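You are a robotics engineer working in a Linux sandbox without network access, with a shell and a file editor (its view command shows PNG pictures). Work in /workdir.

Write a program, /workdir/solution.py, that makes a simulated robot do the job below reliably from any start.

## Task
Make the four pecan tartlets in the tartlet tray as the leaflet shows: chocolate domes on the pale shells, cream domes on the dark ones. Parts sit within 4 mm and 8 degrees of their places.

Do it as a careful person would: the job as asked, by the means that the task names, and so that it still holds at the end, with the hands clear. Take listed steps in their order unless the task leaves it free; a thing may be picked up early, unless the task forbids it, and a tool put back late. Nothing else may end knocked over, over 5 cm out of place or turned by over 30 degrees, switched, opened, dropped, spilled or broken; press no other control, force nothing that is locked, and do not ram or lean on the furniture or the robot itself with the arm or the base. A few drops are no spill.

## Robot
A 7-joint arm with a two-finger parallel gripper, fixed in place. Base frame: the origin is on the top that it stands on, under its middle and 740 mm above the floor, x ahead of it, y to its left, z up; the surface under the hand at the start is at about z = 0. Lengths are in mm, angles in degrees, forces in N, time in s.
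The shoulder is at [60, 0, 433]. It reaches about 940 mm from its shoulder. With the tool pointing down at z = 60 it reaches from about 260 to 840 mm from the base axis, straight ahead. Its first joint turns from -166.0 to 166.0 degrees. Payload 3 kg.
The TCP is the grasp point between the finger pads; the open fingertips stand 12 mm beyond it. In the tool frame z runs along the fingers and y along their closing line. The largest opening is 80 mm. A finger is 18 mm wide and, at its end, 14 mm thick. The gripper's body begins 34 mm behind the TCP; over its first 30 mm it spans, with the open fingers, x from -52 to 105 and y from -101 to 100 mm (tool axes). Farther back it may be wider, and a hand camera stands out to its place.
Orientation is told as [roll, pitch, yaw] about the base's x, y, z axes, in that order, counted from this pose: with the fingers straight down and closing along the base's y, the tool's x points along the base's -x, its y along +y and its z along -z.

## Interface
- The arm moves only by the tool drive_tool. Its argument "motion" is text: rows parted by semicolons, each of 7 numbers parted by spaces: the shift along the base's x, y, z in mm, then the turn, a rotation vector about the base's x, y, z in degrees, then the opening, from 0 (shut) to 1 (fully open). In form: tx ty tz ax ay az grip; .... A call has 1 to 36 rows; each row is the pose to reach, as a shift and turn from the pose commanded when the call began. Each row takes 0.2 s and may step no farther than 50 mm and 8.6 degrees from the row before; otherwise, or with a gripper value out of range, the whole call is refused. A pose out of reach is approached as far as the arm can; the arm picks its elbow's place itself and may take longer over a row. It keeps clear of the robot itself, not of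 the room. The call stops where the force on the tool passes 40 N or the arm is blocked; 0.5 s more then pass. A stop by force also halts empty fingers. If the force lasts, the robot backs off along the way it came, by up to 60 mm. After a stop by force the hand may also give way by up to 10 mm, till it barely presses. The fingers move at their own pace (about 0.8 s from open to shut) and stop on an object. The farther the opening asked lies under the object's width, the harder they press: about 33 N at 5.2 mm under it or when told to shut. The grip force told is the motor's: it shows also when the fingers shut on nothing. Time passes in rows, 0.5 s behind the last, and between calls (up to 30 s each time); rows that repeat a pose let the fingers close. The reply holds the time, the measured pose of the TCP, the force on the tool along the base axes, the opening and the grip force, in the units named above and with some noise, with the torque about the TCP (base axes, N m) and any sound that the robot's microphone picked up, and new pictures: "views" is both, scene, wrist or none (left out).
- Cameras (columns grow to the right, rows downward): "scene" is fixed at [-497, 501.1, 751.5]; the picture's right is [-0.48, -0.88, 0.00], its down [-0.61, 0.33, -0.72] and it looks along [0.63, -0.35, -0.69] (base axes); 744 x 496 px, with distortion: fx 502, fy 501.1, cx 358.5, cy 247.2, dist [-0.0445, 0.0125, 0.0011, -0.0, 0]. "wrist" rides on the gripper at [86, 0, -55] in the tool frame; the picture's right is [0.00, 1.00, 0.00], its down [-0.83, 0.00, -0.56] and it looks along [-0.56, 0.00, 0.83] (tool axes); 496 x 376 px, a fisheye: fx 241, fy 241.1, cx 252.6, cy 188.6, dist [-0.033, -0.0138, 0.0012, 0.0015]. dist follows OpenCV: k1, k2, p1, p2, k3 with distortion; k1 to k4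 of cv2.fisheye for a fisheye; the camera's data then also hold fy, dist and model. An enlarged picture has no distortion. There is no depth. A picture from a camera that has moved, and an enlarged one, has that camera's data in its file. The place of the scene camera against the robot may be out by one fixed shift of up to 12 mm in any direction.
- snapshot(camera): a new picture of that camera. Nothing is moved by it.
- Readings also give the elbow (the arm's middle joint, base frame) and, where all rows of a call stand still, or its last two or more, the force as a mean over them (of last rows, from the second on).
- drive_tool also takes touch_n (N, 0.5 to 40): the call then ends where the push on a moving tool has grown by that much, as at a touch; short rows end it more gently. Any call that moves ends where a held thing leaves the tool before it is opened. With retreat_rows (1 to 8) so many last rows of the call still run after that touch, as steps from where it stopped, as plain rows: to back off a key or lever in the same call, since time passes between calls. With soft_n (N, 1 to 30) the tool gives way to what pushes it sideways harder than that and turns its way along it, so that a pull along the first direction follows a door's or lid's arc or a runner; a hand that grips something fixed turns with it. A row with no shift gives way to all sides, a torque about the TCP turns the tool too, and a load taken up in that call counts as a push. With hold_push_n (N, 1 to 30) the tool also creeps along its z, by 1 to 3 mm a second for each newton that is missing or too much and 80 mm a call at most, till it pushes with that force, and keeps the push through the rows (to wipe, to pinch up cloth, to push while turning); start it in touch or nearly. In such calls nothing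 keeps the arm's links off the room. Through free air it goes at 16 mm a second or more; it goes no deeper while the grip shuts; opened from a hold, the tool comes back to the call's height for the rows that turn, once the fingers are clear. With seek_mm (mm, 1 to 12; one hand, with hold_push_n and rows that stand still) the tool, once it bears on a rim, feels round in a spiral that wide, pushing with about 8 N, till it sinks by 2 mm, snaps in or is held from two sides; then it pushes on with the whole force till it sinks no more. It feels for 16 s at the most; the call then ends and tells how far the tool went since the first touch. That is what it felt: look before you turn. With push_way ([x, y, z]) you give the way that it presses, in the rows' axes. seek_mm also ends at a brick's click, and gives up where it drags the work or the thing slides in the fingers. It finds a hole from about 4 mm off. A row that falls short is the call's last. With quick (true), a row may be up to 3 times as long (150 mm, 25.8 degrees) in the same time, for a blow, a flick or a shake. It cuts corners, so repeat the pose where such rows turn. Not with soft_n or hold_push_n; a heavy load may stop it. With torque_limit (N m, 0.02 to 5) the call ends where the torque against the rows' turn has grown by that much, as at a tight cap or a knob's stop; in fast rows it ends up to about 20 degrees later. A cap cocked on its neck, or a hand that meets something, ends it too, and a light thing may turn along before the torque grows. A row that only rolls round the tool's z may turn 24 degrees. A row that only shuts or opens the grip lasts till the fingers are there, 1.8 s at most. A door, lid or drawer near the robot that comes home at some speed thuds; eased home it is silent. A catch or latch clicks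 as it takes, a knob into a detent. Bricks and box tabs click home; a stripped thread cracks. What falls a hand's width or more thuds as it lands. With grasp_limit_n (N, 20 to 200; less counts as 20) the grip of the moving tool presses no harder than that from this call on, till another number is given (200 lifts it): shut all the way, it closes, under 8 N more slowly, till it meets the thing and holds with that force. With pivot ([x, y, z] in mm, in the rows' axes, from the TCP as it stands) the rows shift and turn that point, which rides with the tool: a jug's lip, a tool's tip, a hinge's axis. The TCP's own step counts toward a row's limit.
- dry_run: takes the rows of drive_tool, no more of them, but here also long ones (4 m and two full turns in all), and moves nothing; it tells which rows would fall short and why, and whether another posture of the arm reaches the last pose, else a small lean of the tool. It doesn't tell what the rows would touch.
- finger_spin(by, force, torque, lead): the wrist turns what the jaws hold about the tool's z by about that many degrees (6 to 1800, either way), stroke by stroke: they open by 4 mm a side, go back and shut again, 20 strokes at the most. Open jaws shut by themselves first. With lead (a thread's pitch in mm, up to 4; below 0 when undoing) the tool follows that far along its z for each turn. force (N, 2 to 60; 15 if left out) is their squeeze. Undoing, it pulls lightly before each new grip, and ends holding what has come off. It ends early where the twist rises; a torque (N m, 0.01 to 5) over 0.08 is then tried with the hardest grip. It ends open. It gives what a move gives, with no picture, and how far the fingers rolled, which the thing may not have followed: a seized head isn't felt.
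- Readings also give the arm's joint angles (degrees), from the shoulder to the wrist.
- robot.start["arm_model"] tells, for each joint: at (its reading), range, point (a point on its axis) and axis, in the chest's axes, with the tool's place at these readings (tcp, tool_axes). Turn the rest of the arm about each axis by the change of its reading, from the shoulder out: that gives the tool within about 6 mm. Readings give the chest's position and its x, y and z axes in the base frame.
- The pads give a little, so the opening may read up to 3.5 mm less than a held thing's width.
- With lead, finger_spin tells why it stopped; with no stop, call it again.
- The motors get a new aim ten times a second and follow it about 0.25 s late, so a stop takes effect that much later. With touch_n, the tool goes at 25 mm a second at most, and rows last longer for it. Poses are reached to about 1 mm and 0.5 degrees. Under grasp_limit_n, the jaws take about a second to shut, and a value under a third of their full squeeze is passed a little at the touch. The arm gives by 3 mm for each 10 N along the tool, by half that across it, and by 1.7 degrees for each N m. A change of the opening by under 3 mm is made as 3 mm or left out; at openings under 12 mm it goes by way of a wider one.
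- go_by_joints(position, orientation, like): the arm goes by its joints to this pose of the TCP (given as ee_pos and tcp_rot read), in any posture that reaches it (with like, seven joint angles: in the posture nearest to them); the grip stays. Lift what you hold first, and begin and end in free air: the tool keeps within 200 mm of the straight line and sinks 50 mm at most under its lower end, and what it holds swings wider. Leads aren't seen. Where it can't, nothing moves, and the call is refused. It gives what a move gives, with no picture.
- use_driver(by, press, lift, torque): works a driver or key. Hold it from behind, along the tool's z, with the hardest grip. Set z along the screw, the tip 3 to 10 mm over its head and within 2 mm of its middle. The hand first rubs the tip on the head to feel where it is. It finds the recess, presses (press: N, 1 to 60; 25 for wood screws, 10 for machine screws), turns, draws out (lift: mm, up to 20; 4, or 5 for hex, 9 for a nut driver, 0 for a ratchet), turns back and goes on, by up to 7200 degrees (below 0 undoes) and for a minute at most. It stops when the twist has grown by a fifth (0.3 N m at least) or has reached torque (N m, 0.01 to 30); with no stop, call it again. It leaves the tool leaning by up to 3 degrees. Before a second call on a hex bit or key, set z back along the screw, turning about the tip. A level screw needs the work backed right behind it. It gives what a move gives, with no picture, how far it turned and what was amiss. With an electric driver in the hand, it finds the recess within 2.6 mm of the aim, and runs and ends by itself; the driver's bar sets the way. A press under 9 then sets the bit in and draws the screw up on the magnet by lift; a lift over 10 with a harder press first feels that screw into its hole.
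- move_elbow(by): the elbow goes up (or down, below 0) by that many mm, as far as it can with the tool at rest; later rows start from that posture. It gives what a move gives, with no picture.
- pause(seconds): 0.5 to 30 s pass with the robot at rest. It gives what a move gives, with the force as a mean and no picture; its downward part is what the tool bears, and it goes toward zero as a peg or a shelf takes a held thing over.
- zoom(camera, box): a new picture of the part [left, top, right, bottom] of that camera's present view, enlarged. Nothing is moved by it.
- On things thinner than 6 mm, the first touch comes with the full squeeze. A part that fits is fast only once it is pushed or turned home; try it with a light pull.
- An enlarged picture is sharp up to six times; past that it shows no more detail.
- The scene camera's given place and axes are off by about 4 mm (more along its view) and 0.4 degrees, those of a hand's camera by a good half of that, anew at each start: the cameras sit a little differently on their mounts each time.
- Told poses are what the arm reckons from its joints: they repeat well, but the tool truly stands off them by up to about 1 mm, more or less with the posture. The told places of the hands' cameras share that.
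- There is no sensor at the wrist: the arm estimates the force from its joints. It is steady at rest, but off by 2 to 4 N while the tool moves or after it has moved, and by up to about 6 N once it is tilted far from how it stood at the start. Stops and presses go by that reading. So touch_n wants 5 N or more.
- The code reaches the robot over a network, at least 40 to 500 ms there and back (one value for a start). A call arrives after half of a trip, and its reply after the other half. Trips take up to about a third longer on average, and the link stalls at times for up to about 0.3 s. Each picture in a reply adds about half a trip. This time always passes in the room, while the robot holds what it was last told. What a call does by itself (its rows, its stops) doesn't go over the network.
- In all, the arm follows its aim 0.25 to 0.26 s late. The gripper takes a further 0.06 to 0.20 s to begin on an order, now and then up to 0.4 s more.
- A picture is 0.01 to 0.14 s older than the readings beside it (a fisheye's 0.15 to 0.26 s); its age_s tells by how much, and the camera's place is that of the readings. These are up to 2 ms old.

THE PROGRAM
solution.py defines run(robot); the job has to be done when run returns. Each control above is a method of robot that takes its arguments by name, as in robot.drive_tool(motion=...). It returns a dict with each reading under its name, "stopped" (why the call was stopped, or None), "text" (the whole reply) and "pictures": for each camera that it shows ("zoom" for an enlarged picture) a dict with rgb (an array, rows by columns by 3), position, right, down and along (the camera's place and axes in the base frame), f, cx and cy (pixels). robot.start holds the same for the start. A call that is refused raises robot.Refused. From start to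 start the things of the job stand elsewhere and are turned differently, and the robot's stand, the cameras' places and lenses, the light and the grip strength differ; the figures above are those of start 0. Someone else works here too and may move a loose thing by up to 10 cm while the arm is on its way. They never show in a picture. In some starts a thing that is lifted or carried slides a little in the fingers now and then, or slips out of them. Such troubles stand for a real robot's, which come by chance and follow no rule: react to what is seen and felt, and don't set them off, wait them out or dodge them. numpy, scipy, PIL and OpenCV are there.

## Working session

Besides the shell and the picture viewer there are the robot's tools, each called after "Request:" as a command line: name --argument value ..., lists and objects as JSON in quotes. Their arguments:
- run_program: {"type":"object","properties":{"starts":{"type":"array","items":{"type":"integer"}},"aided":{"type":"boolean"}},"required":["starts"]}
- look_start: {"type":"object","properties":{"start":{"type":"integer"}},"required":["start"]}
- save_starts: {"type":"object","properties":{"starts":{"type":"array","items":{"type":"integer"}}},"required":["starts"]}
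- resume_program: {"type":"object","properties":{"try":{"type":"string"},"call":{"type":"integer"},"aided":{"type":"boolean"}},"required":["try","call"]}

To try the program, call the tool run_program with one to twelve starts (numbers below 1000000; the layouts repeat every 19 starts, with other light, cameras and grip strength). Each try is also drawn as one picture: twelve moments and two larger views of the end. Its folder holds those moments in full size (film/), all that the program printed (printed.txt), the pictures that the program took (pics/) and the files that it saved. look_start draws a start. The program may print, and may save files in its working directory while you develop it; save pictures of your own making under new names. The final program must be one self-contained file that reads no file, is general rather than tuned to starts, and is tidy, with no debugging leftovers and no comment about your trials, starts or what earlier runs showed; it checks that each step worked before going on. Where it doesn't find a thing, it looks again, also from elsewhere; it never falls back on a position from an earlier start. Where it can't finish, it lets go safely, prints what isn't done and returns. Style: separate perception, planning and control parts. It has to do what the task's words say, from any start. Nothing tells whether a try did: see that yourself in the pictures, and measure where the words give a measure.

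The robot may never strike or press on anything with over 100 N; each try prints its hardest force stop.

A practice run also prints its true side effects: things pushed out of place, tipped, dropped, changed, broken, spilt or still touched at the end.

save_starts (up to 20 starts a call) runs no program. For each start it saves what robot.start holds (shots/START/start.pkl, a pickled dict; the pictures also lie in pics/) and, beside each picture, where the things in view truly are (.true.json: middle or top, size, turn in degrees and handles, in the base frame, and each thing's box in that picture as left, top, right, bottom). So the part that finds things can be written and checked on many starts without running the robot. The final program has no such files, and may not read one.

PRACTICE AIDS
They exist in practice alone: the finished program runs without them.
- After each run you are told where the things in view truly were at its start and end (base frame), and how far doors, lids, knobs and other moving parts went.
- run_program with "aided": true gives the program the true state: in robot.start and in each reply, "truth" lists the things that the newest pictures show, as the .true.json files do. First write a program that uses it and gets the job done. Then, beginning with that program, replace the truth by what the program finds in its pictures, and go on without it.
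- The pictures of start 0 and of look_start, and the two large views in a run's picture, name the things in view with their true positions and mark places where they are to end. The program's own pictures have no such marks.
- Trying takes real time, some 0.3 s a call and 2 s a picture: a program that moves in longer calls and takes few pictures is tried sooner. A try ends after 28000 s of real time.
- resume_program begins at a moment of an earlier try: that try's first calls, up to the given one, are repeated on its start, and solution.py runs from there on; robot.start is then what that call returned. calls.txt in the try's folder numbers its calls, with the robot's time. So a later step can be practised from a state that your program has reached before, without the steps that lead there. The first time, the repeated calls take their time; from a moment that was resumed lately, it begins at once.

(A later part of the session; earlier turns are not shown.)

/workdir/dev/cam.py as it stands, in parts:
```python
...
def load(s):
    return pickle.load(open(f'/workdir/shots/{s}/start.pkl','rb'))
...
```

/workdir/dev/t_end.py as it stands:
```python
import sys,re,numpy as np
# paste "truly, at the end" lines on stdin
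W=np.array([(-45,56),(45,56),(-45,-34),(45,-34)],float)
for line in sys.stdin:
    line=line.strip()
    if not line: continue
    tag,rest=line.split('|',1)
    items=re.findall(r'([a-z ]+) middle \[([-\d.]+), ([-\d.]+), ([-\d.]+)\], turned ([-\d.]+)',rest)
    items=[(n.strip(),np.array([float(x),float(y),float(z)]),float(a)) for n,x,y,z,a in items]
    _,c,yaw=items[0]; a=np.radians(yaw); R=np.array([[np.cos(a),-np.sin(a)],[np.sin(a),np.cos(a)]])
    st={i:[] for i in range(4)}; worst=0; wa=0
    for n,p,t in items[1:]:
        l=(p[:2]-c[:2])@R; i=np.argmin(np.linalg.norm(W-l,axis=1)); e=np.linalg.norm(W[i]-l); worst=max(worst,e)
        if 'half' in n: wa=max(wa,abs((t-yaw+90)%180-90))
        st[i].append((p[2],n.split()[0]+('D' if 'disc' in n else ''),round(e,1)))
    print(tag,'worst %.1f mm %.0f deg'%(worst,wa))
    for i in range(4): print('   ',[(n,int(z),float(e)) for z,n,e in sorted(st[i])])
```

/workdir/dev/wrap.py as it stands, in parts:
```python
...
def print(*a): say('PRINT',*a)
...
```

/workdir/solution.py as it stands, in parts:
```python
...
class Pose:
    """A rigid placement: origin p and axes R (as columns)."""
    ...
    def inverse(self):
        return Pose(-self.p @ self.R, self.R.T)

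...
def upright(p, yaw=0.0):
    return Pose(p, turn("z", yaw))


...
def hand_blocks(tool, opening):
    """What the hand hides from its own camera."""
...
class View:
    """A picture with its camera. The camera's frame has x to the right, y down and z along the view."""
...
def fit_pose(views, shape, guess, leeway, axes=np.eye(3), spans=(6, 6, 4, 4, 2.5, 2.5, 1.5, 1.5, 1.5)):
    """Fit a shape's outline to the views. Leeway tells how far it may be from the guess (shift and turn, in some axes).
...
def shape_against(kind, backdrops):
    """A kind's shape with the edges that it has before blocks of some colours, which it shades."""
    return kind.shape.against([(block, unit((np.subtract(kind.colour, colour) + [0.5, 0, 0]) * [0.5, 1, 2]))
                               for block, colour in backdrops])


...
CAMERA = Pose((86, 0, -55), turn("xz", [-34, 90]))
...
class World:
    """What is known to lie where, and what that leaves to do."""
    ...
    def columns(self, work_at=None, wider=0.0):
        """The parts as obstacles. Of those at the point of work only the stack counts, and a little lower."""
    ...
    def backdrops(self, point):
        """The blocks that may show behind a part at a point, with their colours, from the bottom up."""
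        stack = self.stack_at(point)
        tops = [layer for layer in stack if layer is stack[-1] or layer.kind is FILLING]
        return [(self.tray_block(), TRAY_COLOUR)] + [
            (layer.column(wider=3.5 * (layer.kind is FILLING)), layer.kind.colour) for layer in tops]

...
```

View /workdir/dev/end051.png

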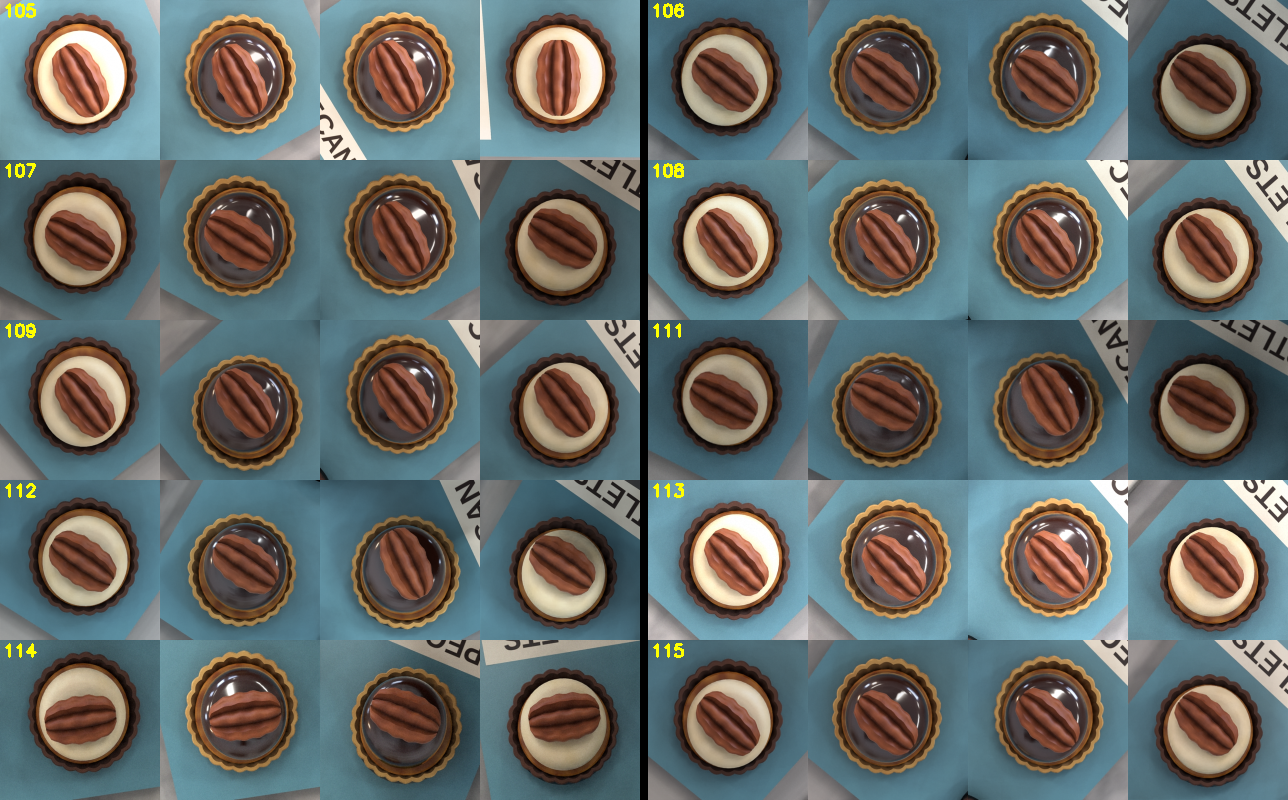

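Request:
run_program --starts '[15,110]'

```text
start 15: the simulator could not run this start; take another

start 110: the program ran to its end; ended at 874 s after 629 calls; force stops 0; side effects: none; picture: runs/052_start110/film.png
truly, at the start (base frame, mm): tartlet tray middle [319.0, 3.0, 8.0], turned -124.0 degrees; plain tartlet shell middle [501.0, 200.0, 16.0], turned 40.0 degrees; pecan filling disc middle [543.0, 108.0, 14.0], turned -36.0 degrees; chocolate dome middle [157.0, -369.0, 12.0], turned -176.0 degrees; pecan half middle [182.0, -122.0, 19.0], turned -131.0 degrees; cocoa tartlet shell middle [481.0, 341.0, 10.0], turned -118.0 degrees; pecan filling disc middle [482.0, 65.0, 14.0], turned -48.0 degrees; bourbon cream dome middle [291.0, -226.0, 13.0], turned -68.0 degrees; pecan half middle [129.0, -175.0, 19.0], turned -139.0 degrees; cocoa tartlet shell middle [693.0, 96.0, 10.0], turned 147.0 degrees; pecan filling disc middle [208.0, 221.0, 8.0], turned 103.0 degrees; pecan half middle [76.0, -228.0, 19.0], turned -131.0 degrees; plain tartlet shell middle [595.0, 359.0, 16.0], turned -110.0 degrees; pecan filling disc middle [625.0, -34.0, 8.0], turned -132.0 degrees; chocolate dome middle [51.0, -414.0, 13.0], turned -64.0 degrees; pecan half middle [23.0, -281.0, 19.0], turned -139.0 degrees
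truly, at the end (base frame, mm): tartlet tray middle [319.0, 3.0, 8.0], turned -124.0 degrees; plain tartlet shell middle [315.0, 59.0, 17.0], turned 172.0 degrees; pecan filling disc middle [338.0, -66.0, 19.0], turned 65.0 degrees; chocolate dome middle [316.0, 59.0, 35.0], turned -6.0 degrees; pecan half middle [265.0, -16.0, 49.0], turned -124.0 degrees; cocoa tartlet shell middle [264.0, -15.0, 17.0], turned -56.0 degrees; pecan filling disc middle [265.0, -15.0, 19.0], turned 89.0 degrees; bourbon cream dome middle [265.0, -14.0, 35.0], turned -173.0 degrees; pecan half middle [317.0, 58.0, 49.0], turned -125.0 degrees; cocoa tartlet shell middle [390.0, 8.0, 17.0], turned -137.0 degrees; pecan filling disc middle [316.0, 59.0, 19.0], turned 72.0 degrees; bourbon cream dome middle [391.0, 8.0, 35.0], turned -81.0 degrees; pecan half middle [340.0, -65.0, 49.0], turned -125.0 degrees; plain tartlet shell middle [339.0, -66.0, 17.0], turned -31.0 degrees; pecan filling disc middle [391.0, 8.0, 19.0], turned 171.0 degrees; chocolate dome middle [339.0, -66.0, 35.0], turned 10.0 degrees
a chocolate dome sits 4.2 mm and 0 degrees off its place
```

```bash
cd /workdir && python dev/t_end.py <<'E'
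110|tartlet tray middle [319.0, 3.0, 8.0], turned -124.0 degrees; plain tartlet shell middle [315.0, 59.0, 17.0], turned 172.0 degrees; pecan filling disc middle [338.0, -66.0, 19.0], turned 65.0 degrees; chocolate dome middle [316.0, 59.0, 35.0], turned -6.0 degrees; pecan half middle [265.0, -16.0, 49.0], turned -124.0 degrees; cocoa tartlet shell middle [264.0, -15.0, 17.0], turned -56.0 degrees; pecan filling disc middle [265.0, -15.0, 19.0], turned 89.0 degrees; bourbon cream dome middle [265.0, -14.0, 35.0], turned -173.0 degrees; pecan half middle [317.0, 58.0, 49.0], turned -125.0 degrees; cocoa tartlet shell middle [390.0, 8.0, 17.0], turned -137.0 degrees; pecan filling disc middle [316.0, 59.0, 19.0], turned 72.0 degrees; bourbon cream dome middle [391.0, 8.0, 35.0], turned -81.0 degrees; pecan half middle [340.0, -65.0, 49.0], turned -125.0 degrees; plain tartlet shell middle [339.0, -66.0, 17.0], turned -31.0 degrees; pecan filling disc middle [391.0, 8.0, 19.0], turned 171.0 degrees; chocolate dome middle [339.0, -66.0, 35.0], turned 10.0 degrees
E
cat runs/052_start110/pics/$(ls runs/052_start110/pics | grep zoom.json | tail -1); echo; cat runs/052_start110/pics/$(ls runs/052_start110/pics | grep wrist.json | tail -1)
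```

```text
110 worst 2.3 mm 1 deg
    [('cocoa', 17, 1.2), ('pecanD', 19, 1.1), ('bourbon', 35, 1.1)]
    [('plain', 17, 1.3), ('pecanD', 19, 2.3), ('chocolate', 35, 1.3), ('pecan', 49, 0.7)]
    [('plain', 17, 1.0), ('pecanD', 19, 0.3), ('chocolate', 35, 0.3), ('pecan', 49, 1.7)]
    [('cocoa', 17, 1.7), ('pecanD', 19, 0.7), ('bourbon', 35, 1.4), ('pecan', 49, 1.0)]
{"position": [302.0, -14.9, 235.4], "right": [0.0003, 1.0, -0.003], "down": [0.9879, 0.0001, 0.1555], "along": [0.1555, -0.003, -0.9879], "f": 1188.0, "cx": 253.9, "cy": 693.0, "age_s": 0.189}
{"position": [302.0, -14.9, 235.4], "right": [0.0003, 1.0, -0.003], "down": [0.9879, 0.0001, 0.1555], "along": [0.1555, -0.003, -0.9879], "f": 241.0, "cx": 252.6, "cy": 188.6, "fy": 241.1, "dist": [-0.033, -0.0138, 0.0012, 0.0015], "model": "fisheye", "age_s": 0.184}
```

View /workdir/runs/052_start110/film.png

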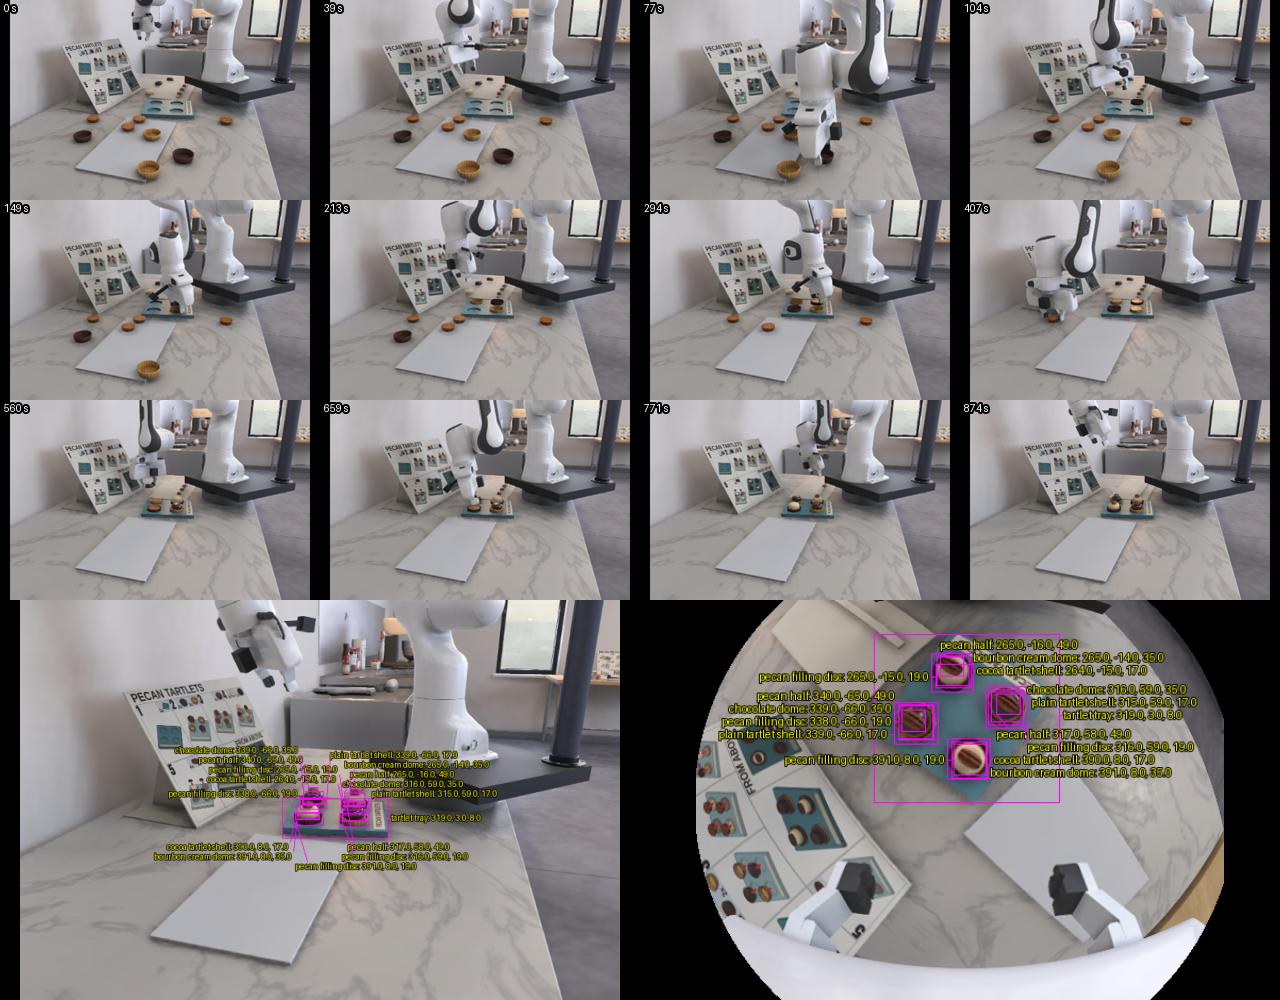

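```bash
cd /workdir && cat > dev/t_fourth.py <<'E'
import sys,glob,json,cv2,numpy as np
sys.path.insert(0,'/workdir')
sys.dont_write_bytecode=True
import solution as S
TR={105:(441,-290,0),106:(302,135,-97),107:(272,176,-89),108:(347,-21,-140),109:(328,3,-141),111:(232,123,-87),112:(222,132,-93),113:(363,-52,-134),114:(256,146,-51),115:(328,4,-130),110:(319,3,-124)}
def pic(p):
    d=json.load(open(p[:-4]+'.json')); d['rgb']=cv2.imread(p)[...,::-1].copy(); return d
for d in sys.argv[1:]:
    n=int(d.split('start')[-1]); x,y,yaw=TR[n]; tray=S.upright((x,y,0),yaw)
    num=lambda s:int(s.split('/')[-1].split('_')[0])
    zs=sorted(glob.glob(d+'/pics/*_zoom.png'),key=num)[-4:]
    w=S.World(); w.tray=tray; w.layers=dict.fromkeys(S.WELLS,4); out=[]
    for well,z in zip(S.WELLS,zs):
        wide=S.View(pic('%s/pics/%03d_wrist.png'%(d,num(z)-1)),S.Pose(),w.columns(wider=2))
        tool=wide.told@S.CAMERA.inverse(); wide.blocks+=S.hand_blocks(tool,80)
        f=S.fit_pose([wide],S.TRAY,tray,np.array([8,8,8,1,1,2]),spans=(9,6,4,3,2,1.5))
        v=S.View(pic(z),S.Pose(),[]); v.play/=5
        w2=S.World(); w2.tray=f.pose; w2.layers=dict.fromkeys(S.WELLS,3)
        seat=w2.seat(well,3)
        g=S.fit_pose([v],S.shape_against(S.PECAN,w2.backdrops(seat.p)),seat,np.array([5,5,0.3,1,1,15]))
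        o=seat.inverse()@g.pose
        out.append('%.1fmm/%.1fdeg(%.2f)'%(np.linalg.norm(o.p[:2]),abs(o.yaw),g.support))
    print(n,*out)
E
python dev/t_fourth.py runs/051_start* runs/052_start110; md5sum solution.py runs/052_start110/solution.py runs/051_start105/solution.py
```

```text
105 1.0mm/0.4deg(1.00) 1.5mm/0.7deg(0.98) 1.2mm/0.3deg(0.99) 1.2mm/0.2deg(1.00)
106 1.8mm/0.6deg(0.99) 1.8mm/0.1deg(1.00) 0.2mm/0.1deg(0.97) 1.6mm/0.6deg(1.00)
107 0.5mm/0.0deg(1.00) 0.5mm/1.1deg(1.00) 0.6mm/0.4deg(0.98) 1.6mm/0.7deg(1.00)
108 2.0mm/0.3deg(1.00) 1.4mm/0.2deg(0.97) 0.4mm/0.3deg(1.00) 0.3mm/0.2deg(1.00)
109 0.8mm/0.7deg(0.99) 0.9mm/0.4deg(0.98) 1.0mm/0.5deg(0.98) 0.9mm/0.2deg(1.00)
111 1.7mm/0.4deg(1.00) 1.4mm/0.6deg(1.00) 2.1mm/0.5deg(1.00) 1.0mm/0.4deg(1.00)
112 1.4mm/0.4deg(1.00) 1.6mm/0.4deg(0.94) 1.8mm/1.2deg(0.98) 0.7mm/0.6deg(0.98)
113 2.5mm/0.1deg(1.00) 0.7mm/0.5deg(1.00) 1.3mm/0.4deg(1.00) 1.0mm/0.7deg(1.00)
114 1.2mm/0.0deg(0.99) 1.7mm/0.3deg(0.99) 1.3mm/0.5deg(1.00) 1.3mm/0.0deg(1.00)
115 0.3mm/0.1deg(1.00) 0.5mm/0.8deg(0.97) 0.7mm/0.2deg(0.97) 0.7mm/1.1deg(1.00)
110 1.4mm/0.3deg(1.00) 2.0mm/0.1deg(1.00) 0.4mm/1.1deg(0.99) 0.8mm/0.2deg(1.00)
5f2f0cfc67e566c99589719d53da552c  solution.py
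5f2f0cfc67e566c99589719d53da552c  runs/052_start110/solution.py
5f2f0cfc67e566c99589719d53da552c  runs/051_start105/solution.py
```

Request:
run_program --starts '[116,117,118,119,120,121,122,123]'

```text
start 116: the program ran to its end; ended at 825 s after 605 calls; force stops 0; side effects: none; picture: runs/053_start116/film.png
truly, at the start (base frame, mm): tartlet tray middle [313.0, 131.0, 8.0], turned -97.0 degrees; plain tartlet shell middle [66.0, 544.0, 10.0], turned 4.0 degrees; pecan filling disc middle [536.0, 348.0, 8.0], turned 168.0 degrees; chocolate dome middle [398.0, -109.0, 9.0], turned 109.0 degrees; pecan half middle [215.0, -58.0, 19.0], turned -86.0 degrees; cocoa tartlet shell middle [50.0, 327.0, 10.0], turned -41.0 degrees; pecan filling disc middle [180.0, 661.0, 8.0], turned -155.0 degrees; bourbon cream dome middle [337.0, -21.0, 15.0], turned 21.0 degrees; pecan half middle [215.0, -133.0, 19.0], turned -94.0 degrees; cocoa tartlet shell middle [213.0, 288.0, 16.0], turned 0.0 degrees; pecan filling disc middle [424.0, 603.0, 8.0], turned 33.0 degrees; bourbon cream dome middle [180.0, -382.0, 9.0], turned -52.0 degrees; pecan half middle [215.0, -207.0, 19.0], turned -86.0 degrees; plain tartlet shell middle [322.0, 424.0, 16.0], turned 124.0 degrees; pecan filling disc middle [223.0, 382.0, 14.0], turned -89.0 degrees; chocolate dome middle [328.0, -289.0, 15.0], turned 133.0 degrees
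truly, at the end (base frame, mm): tartlet tray middle [313.0, 131.0, 8.0], turned -97.0 degrees; plain tartlet shell middle [364.0, 80.0, 17.0], turned 4.0 degrees; pecan filling disc middle [285.0, 180.0, 19.0], turned 174.0 degrees; chocolate dome middle [284.0, 180.0, 35.0], turned -90.0 degrees; pecan half middle [273.0, 90.0, 49.0], turned -97.0 degrees; cocoa tartlet shell middle [374.0, 169.0, 17.0], turned -63.0 degrees; pecan filling disc middle [374.0, 169.0, 19.0], turned -176.0 degrees; bourbon cream dome middle [275.0, 91.0, 35.0], turned 32.0 degrees; pecan half middle [284.0, 181.0, 49.0], turned -97.0 degrees; cocoa tartlet shell middle [274.0, 90.0, 17.0], turned -10.0 degrees; pecan filling disc middle [363.0, 80.0, 19.0], turned 131.0 degrees; bourbon cream dome middle [374.0, 170.0, 35.0], turned 37.0 degrees; pecan half middle [364.0, 79.0, 49.0], turned 83.0 degrees; plain tartlet shell middle [284.0, 179.0, 17.0], turned 125.0 degrees; pecan filling disc middle [274.0, 90.0, 19.0], turned -25.0 degrees; chocolate dome middle [362.0, 80.0, 35.0], turned 122.0 degrees

start 117: the program ran to its end; ended at 1002 s after 748 calls; force stops 0; side effects: none; picture: runs/053_start117/film.png
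truly, at the start (base frame, mm): tartlet tray middle [233.0, 141.0, 8.0], turned -95.0 degrees; plain tartlet shell middle [122.0, 634.0, 10.0], turned 52.0 degrees; pecan filling disc middle [365.0, 546.0, 12.0], turned 34.0 degrees; chocolate dome middle [331.0, -128.0, 14.0], turned 166.0 degrees; pecan half middle [185.0, -59.0, 19.0], turned -85.0 degrees; cocoa tartlet shell middle [11.0, 300.0, 10.0], turned -58.0 degrees; pecan filling disc middle [6.0, 407.0, 8.0], turned -153.0 degrees; bourbon cream dome middle [319.0, -31.0, 15.0], turned 97.0 degrees; pecan half middle [186.0, -134.0, 19.0], turned -93.0 degrees; cocoa tartlet shell middle [312.0, 308.0, 16.0], turned 151.0 degrees; pecan filling disc middle [416.0, 316.0, 8.0], turned -167.0 degrees; bourbon cream dome middle [302.0, -319.0, 15.0], turned -51.0 degrees; pecan half middle [187.0, -208.0, 19.0], turned -85.0 degrees; plain tartlet shell middle [270.0, 544.0, 16.0], turned 96.0 degrees; pecan filling disc middle [346.0, 458.0, 14.0], turned 146.0 degrees; chocolate dome middle [195.0, -353.0, 14.0], turned -40.0 degrees
truly, at the end (base frame, mm): tartlet tray middle [233.0, 141.0, 8.0], turned -95.0 degrees; plain tartlet shell middle [203.0, 188.0, 17.0], turned 29.0 degrees; pecan filling disc middle [293.0, 180.0, 19.0], turned 73.0 degrees; chocolate dome middle [205.0, 189.0, 35.0], turned -160.0 degrees; pecan half middle [196.0, 98.0, 49.0], turned -95.0 degrees; cocoa tartlet shell middle [293.0, 181.0, 17.0], turned -77.0 degrees; pecan filling disc middle [285.0, 92.0, 19.0], turned -102.0 degrees; bourbon cream dome middle [196.0, 98.0, 35.0], turned 125.0 degrees; pecan half middle [204.0, 188.0, 49.0], turned -95.0 degrees; cocoa tartlet shell middle [195.0, 98.0, 17.0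], turned -139.0 degrees; pecan filling disc middle [196.0, 99.0, 19.0], turned 25.0 degrees; bourbon cream dome middle [294.0, 180.0, 35.0], turned 79.0 degrees; pecan half middle [285.0, 91.0, 49.0], turned -95.0 degrees; plain tartlet shell middle [284.0, 91.0, 17.0], turned -76.0 degrees; pecan filling disc middle [204.0, 189.0, 19.0], turned -84.0 degrees; chocolate dome middle [285.0, 92.0, 35.0], turned -175.0 degrees
a pale shell slipped out of the fingers
a chocolate dome sits 6.4 mm and 0 degrees off its place
a chocolate dome sits 2.5 mm and 0 degrees off its place

start 118: the program ran to its end; ended at 831 s after 614 calls; force stops 0; side effects: none; picture: runs/053_start118/film.png
truly, at the start (base frame, mm): tartlet tray middle [367.0, -36.0, 8.0], turned 45.0 degrees; plain tartlet shell middle [734.0, 104.0, 10.0], turned 41.0 degrees; pecan filling disc middle [331.0, 282.0, 8.0], turned -178.0 degrees; chocolate dome middle [208.0, -413.0, 9.0], turned 143.0 degrees; pecan half middle [192.0, -107.0, 19.0], turned -132.0 degrees; cocoa tartlet shell middle [589.0, 16.0, 10.0], turned -117.0 degrees; pecan filling disc middle [642.0, 344.0, 14.0], turned -96.0 degrees; bourbon cream dome middle [169.0, -333.0, 14.0], turned 130.0 degrees; pecan half middle [139.0, -159.0, 19.0], turned -140.0 degrees; cocoa tartlet shell middle [237.0, 91.0, 10.0], turned 142.0 degrees; pecan filling disc middle [456.0, 277.0, 8.0], turned -46.0 degrees; bourbon cream dome middle [10.0, -393.0, 9.0], turned 157.0 degrees; pecan half middle [85.0, -211.0, 19.0], turned -132.0 degrees; plain tartlet shell middle [733.0, 281.0, 14.0], turned 137.0 degrees; pecan filling disc middle [595.0, 243.0, 14.0], turned -12.0 degrees; chocolate dome middle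 [242.0, -270.0, 13.0], turned 33.0 degrees
truly, at the end (base frame, mm): tartlet tray middle [367.0, -36.0, 8.0], turned 45.0 degrees; plain tartlet shell middle [358.0, -91.0, 17.0], turned 120.0 degrees; pecan filling disc middle [296.0, -27.0, 19.0], turned -118.0 degrees; chocolate dome middle [359.0, 35.0, 35.0], turned -86.0 degrees; pecan half middle [296.0, -27.0, 49.0], turned -136.0 degrees; cocoa tartlet shell middle [422.0, -28.0, 17.0], turned -73.0 degrees; pecan filling disc middle [422.0, -29.0, 19.0], turned -63.0 degrees; bourbon cream dome middle [296.0, -28.0, 35.0], turned -21.0 degrees; pecan half middle [359.0, -91.0, 49.0], turned -135.0 degrees; cocoa tartlet shell middle [295.0, -26.0, 17.0], turned 120.0 degrees; pecan filling disc middle [359.0, -91.0, 19.0], turned -50.0 degrees; bourbon cream dome middle [423.0, -29.0, 35.0], turned -69.0 degrees; pecan half middle [360.0, 36.0, 49.0], turned 44.0 degrees; plain tartlet shell middle [358.0, 36.0, 17.0], turned -109.0 degrees; pecan filling disc middle [359.0, 35.0, 19.0], turned 42.0 degrees; chocolate dome middle [358.0, -92.0, 35.0], turned -65.0 degrees
a dark shell is not where it was seen

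start 119: the program ran to its end; ended at 899 s after 635 calls; force stops 0; side effects: none; picture: runs/053_start119/film.png
truly, at the start (base frame, mm): tartlet tray middle [239.0, 131.0, 8.0], turned -88.0 degrees; plain tartlet shell middle [465.0, 597.0, 10.0], turned -45.0 degrees; pecan filling disc middle [106.0, 615.0, 12.0], turned 122.0 degrees; chocolate dome middle [231.0, -413.0, 9.0], turned -59.0 degrees; pecan half middle [215.0, -58.0, 19.0], turned -86.0 degrees; cocoa tartlet shell middle [272.0, 314.0, 16.0], turned -108.0 degrees; pecan filling disc middle [240.0, 495.0, 14.0], turned -136.0 degrees; bourbon cream dome middle [322.0, -73.0, 15.0], turned -36.0 degrees; pecan half middle [215.0, -133.0, 19.0], turned -94.0 degrees; cocoa tartlet shell middle [43.0, 471.0, 10.0], turned -49.0 degrees; pecan filling disc middle [198.0, 622.0, 12.0], turned -7.0 degrees; bourbon cream dome middle [348.0, -144.0, 15.0], turned 85.0 degrees; pecan half middle [215.0, -207.0, 19.0], turned -86.0 degrees; plain tartlet shell middle [259.0, 414.0, 16.0], turned -95.0 degrees; pecan filling disc middle [19.0, 305.0, 8.0], turned -114.0 degrees; chocolate dome middle [462.0, -216.0, 9.0], turned -76.0 degrees
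truly, at the end (base frame, mm): tartlet tray middle [239.0, 131.0, 8.0], turned -88.0 degrees; plain tartlet shell middle [296.0, 87.0, 17.0], turned -39.0 degrees; pecan filling disc middle [293.0, 177.0, 19.0], turned -145.0 degrees; chocolate dome middle [296.0, 87.0, 35.0], turned -161.0 degrees; pecan half middle [204.0, 175.0, 49.0], turned -88.0 degrees; cocoa tartlet shell middle [205.0, 85.0, 17.0], turned -50.0 degrees; pecan filling disc middle [205.0, 85.0, 19.0], turned -18.0 degrees; bourbon cream dome middle [205.0, 84.0, 35.0], turned -69.0 degrees; pecan half middle [205.0, 85.0, 49.0], turned -89.0 degrees; cocoa tartlet shell middle [293.0, 177.0, 17.0], turned -60.0 degrees; pecan filling disc middle [296.0, 86.0, 19.0], turned -84.0 degrees; bourbon cream dome middle [293.0, 177.0, 35.0], turned 92.0 degrees; pecan half middle [293.0, 176.0, 49.0], turned 91.0 degrees; plain tartlet shell middle [204.0, 175.0, 17.0], turned -147.0 degrees; pecan filling disc middle [205.0, 175.0, 19.0], turned -160.0 degrees; chocolate dome middle [205.0, 175.0, 35.0], turned 138.0 degrees
a filling disc is not where it was seen
a filling disc slipped out of the fingers

start 120: the program ran to its end; ended at 944 s after 668 calls; force stops 0; side effects: none; picture: runs/053_start120/film.png
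truly, at the start (base frame, mm): tartlet tray middle [272.0, 222.0, 8.0], turned -89.0 degrees; plain tartlet shell middle [160.0, 606.0, 15.0], turned -132.0 degrees; pecan filling disc middle [282.0, 582.0, 14.0], turned 60.0 degrees; chocolate dome middle [335.0, -98.0, 13.0], turned -44.0 degrees; pecan half middle [189.0, 2.0, 19.0], turned -87.0 degrees; cocoa tartlet shell middle [218.0, 391.0, 16.0], turned -81.0 degrees; pecan filling disc middle [146.0, 500.0, 11.0], turned 91.0 degrees; bourbon cream dome middle [262.0, -191.0, 15.0], turned -88.0 degrees; pecan half middle [188.0, -73.0, 19.0], turned -95.0 degrees; cocoa tartlet shell middle [406.0, 629.0, 10.0], turned -104.0 degrees; pecan filling disc middle [347.0, 487.0, 14.0], turned -95.0 degrees; pecan half middle [187.0, -147.0, 19.0], turned -87.0 degrees; plain tartlet shell middle [101.0, 288.0, 10.0], turned -94.0 degrees; pecan filling disc middle [393.0, 721.0, 8.0], turned 41.0 degrees; chocolate dome middle [238.0, -267.0, 15.0], turned -180.0 degrees; pecan half middle [185.0, -222.0, 19.0], turned -95.0 degrees
truly, at the end (base frame, mm): tartlet tray middle [272.0, 222.0, 8.0], turned -89.0 degrees; plain tartlet shell middle [329.0, 179.0, 17.0], turned -97.0 degrees; pecan filling disc middle [329.0, 179.0, 19.0], turned 65.0 degrees; chocolate dome middle [239.0, 266.0, 35.0], turned 123.0 degrees; pecan half middle [239.0, 176.0, 49.0], turned -88.0 degrees; cocoa tartlet shell middle [239.0, 176.0, 17.0], turned 8.0 degrees; pecan filling disc middle [239.0, 266.0, 19.0], turned 124.0 degrees; bourbon cream dome middle [239.0, 176.0, 35.0], turned -10.0 degrees; pecan half middle [238.0, 267.0, 49.0], turned -89.0 degrees; cocoa tartlet shell middle [327.0, 268.0, 17.0],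 turned -160.0 degrees; pecan filling disc middle [239.0, 177.0, 19.0], turned 22.0 degrees; bourbon cream dome middle [328.0, 268.0, 35.0], turned 152.0 degrees; pecan half middle [330.0, 178.0, 49.0], turned 91.0 degrees; plain tartlet shell middle [237.0, 266.0, 17.0], turned -94.0 degrees; pecan filling disc middle [328.0, 269.0, 19.0], turned 152.0 degrees; chocolate dome middle [330.0, 178.0, 35.0], turned -163.0 degrees
a pale shell slipped out of the fingers
a chocolate dome sits 2.8 mm and 0 degrees off its place

start 121: the program ran to its end; ended at 1223 s after 733 calls; force stops 0; side effects: none; picture: runs/053_start121/film.png
truly, at the start (base frame, mm): tartlet tray middle [274.0, 28.0, 8.0], turned -87.0 degrees; plain tartlet shell middle [447.0, 536.0, 10.0], turned -165.0 degrees; pecan filling disc middle [133.0, 517.0, 11.0], turned 113.0 degrees; pecan half middle [204.0, -153.0, 19.0], turned -88.0 degrees; cocoa tartlet shell middle [101.0, 290.0, 14.0], turned 89.0 degrees; pecan filling disc middle [385.0, 253.0, 8.0], turned 106.0 degrees; bourbon cream dome middle [522.0, -326.0, 9.0], turned -162.0 degrees; pecan half middle [202.0, -228.0, 19.0], turned -96.0 degrees; cocoa tartlet shell middle [255.0, 314.0, 16.0], turned -176.0 degrees; pecan filling disc middle [363.0, 418.0, 8.0], turned 98.0 degrees; bourbon cream dome middle [433.0, -243.0, 9.0], turned -21.0 degrees; pecan half middle [199.0, -302.0, 19.0], turned -88.0 degrees; plain tartlet shell middle [191.0, 189.0, 16.0], turned 66.0 degrees; pecan filling disc middle [226.0, 461.0, 14.0], turned 132.0 degrees; chocolate dome middle [352.0, -330.0, 13.0], turned -130.0 degrees; pecan half middle [197.0, -377.0, 19.0], turned -96.0 degrees
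truly, at the end (base frame, mm): tartlet tray middle [274.0, 28.0, 8.0], turned -87.0 degrees; plain tartlet shell middle [332.0, -14.0, 17.0], turned 169.0 degrees; pecan filling disc middle [331.0, -15.0, 19.0], turned -143.0 degrees; chocolate dome middle [333.0, -14.0, 35.0], turned -139.0 degrees; pecan half middle [238.0, 72.0, 49.0], turned -86.0 degrees; cocoa tartlet shell middle [327.0, 76.0, 17.0], turned 54.0 degrees; pecan filling disc middle [239.0, 71.0, 19.0], turned -48.0 degrees; bourbon cream dome middle [327.0, 75.0, 35.0], turned 27.0 degrees; pecan half middle [242.0, -18.0, 49.0], turned -86.0 degrees; cocoa tartlet shell middle [241.0, -19.0, 17.0], turned 20.0 degrees; pecan filling disc middle [241.0, -19.0, 19.0], turned -86.0 degrees; bourbon cream dome middle [241.0, -19.0, 35.0], turned -161.0 degrees; pecan half middle [326.0, 75.0, 49.0], turned 94.0 degrees; plain tartlet shell middle [238.0, 72.0, 17.0], turned 52.0 degrees; pecan filling disc middle [326.0, 76.0, 19.0], turned -150.0 degrees; chocolate dome middle [238.0, 72.0, 35.0], turned 68.0 degrees
a pale shell is not where it was seen
a chocolate dome sits 2.4 mm and 0 degrees off its place
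a chocolate dome sits 3.7 mm and 0 degrees off its place
a pecan half sits 2.6 mm and 0 degrees off its place

start 122: the program ran to its end; ended at 988 s after 612 calls; force stops 0; side effects: none; picture: runs/053_start122/film.png
truly, at the start (base frame, mm): tartlet tray middle [270.0, 144.0, 8.0], turned -87.0 degrees; plain tartlet shell middle [173.0, 671.0, 10.0], turned 72.0 degrees; pecan filling disc middle [355.0, 559.0, 12.0], turned 74.0 degrees; chocolate dome middle [247.0, -377.0, 9.0], turned 102.0 degrees; pecan half middle [191.0, -50.0, 19.0], turned -83.0 degrees; cocoa tartlet shell middle [296.0, 425.0, 16.0], turned -22.0 degrees; pecan filling disc middle [40.0, 333.0, 8.0], turned 144.0 degrees; bourbon cream dome middle [292.0, -42.0, 15.0], turned 113.0 degrees; pecan half middle [195.0, -125.0, 19.0], turned -91.0 degrees; cocoa tartlet shell middle [204.0, 317.0, 16.0], turned 179.0 degrees; pecan filling disc middle [454.0, 645.0, 8.0], turned 86.0 degrees; bourbon cream dome middle [345.0, -216.0, 14.0], turned -73.0 degrees; pecan half middle [198.0, -200.0, 19.0], turned -83.0 degrees; plain tartlet shell middle [265.0, 537.0, 16.0], turned 81.0 degrees; pecan filling disc middle [403.0, 300.0, 8.0], turned 22.0 degrees; chocolate dome middle [398.0, -100.0, 9.0], turned 118.0 degrees
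truly, at the end (base frame, mm): tartlet tray middle [270.0, 144.0, 8.0], turned -87.0 degrees; plain tartlet shell middle [328.0, 102.0, 17.0], turned 139.0 degrees; pecan filling disc middle [325.0, 192.0, 19.0], turned 122.0 degrees; chocolate dome middle [329.0, 102.0, 35.0], turned -140.0 degrees; pecan half middle [235.0, 187.0, 49.0], turned -87.0 degrees; cocoa tartlet shell middle [324.0, 192.0, 17.0], turned -30.0 degrees; pecan filling disc middle [239.0, 98.0, 19.0], turned 40.0 degrees; bourbon cream dome middle [238.0, 99.0, 35.0], turned 84.0 degrees; pecan half middle [238.0, 99.0, 49.0], turned -88.0 degrees; cocoa tartlet shell middle [238.0, 97.0, 17.0], turned -147.0 degrees; pecan filling disc middle [328.0, 102.0, 19.0], turned 150.0 degrees; bourbon cream dome middle [325.0, 192.0, 35.0], turned -69.0 degrees; pecan half middle [325.0, 191.0, 49.0], turned 93.0 degrees; plain tartlet shell middle [235.0, 186.0, 17.0], turned 30.0 degrees; pecan filling disc middle [236.0, 187.0, 19.0], turned -172.0 degrees; chocolate dome middle [235.0, 188.0, 35.0], turned -24.0 degrees

start 123: the program ran to its end; ended at 814 s after 605 calls; force stops 0; side effects: none; picture: runs/053_start123/film.png
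truly, at the start (base frame, mm): tartlet tray middle [245.0, 176.0, 8.0], turned -90.0 degrees; plain tartlet shell middle [34.0, 534.0, 10.0], turned 112.0 degrees; pecan filling disc middle [105.0, 693.0, 8.0], turned 16.0 degrees; chocolate dome middle [366.0, -86.0, 13.0], turned 6.0 degrees; pecan half middle [215.0, -8.0, 19.0], turned -86.0 degrees; cocoa tartlet shell middle [134.0, 425.0, 10.0], turned -1.0 degrees; pecan filling disc middle [372.0, 564.0, 11.0], turned 24.0 degrees; bourbon cream dome middle [276.0, 12.0, 15.0], turned 153.0 degrees; pecan half middle [215.0, -83.0, 19.0], turned -94.0 degrees; cocoa tartlet shell middle [228.0, 433.0, 16.0], turned -86.0 degrees; pecan filling disc middle [258.0, 331.0, 14.0], turned -24.0 degrees; bourbon cream dome middle [344.0, -239.0, 15.0], turned 176.0 degrees; pecan half middle [215.0, -157.0, 19.0], turned -86.0 degrees; plain tartlet shell middle [402.0, 342.0, 10.0], turned 175.0 degrees; pecan filling disc middle [380.0, 418.0, 8.0], turned 80.0 degrees; chocolate dome middle [267.0, -389.0, 9.0], turned 4.0 degrees
truly, at the end (base frame, mm): tartlet tray middle [245.0, 176.0, 8.0], turned -90.0 degrees; plain tartlet shell middle [300.0, 131.0, 17.0], turned 164.0 degrees; pecan filling disc middle [301.0, 220.0, 19.0], turned -59.0 degrees; chocolate dome middle [211.0, 221.0, 35.0], turned -129.0 degrees; pecan half middle [211.0, 131.0, 49.0], turned -90.0 degrees; cocoa tartlet shell middle [301.0, 221.0, 17.0], turned 12.0 degrees; pecan filling disc middle [301.0, 131.0, 19.0], turned -99.0 degrees; bourbon cream dome middle [211.0, 131.0, 35.0], turned -179.0 degrees; pecan half middle [211.0, 221.0, 49.0], turned -90.0 degrees; cocoa tartlet shell middle [211.0, 130.0, 17.0],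 turned 4.0 degrees; pecan filling disc middle [210.0, 131.0, 19.0], turned -179.0 degrees; bourbon cream dome middle [300.0, 220.0, 35.0], turned 162.0 degrees; pecan half middle [300.0, 132.0, 49.0], turned -90.0 degrees; plain tartlet shell middle [210.0, 220.0, 17.0], turned 35.0 degrees; pecan filling disc middle [210.0, 221.0, 19.0], turned -94.0 degrees; chocolate dome middle [300.0, 131.0, 35.0], turned -93.0 degrees
```

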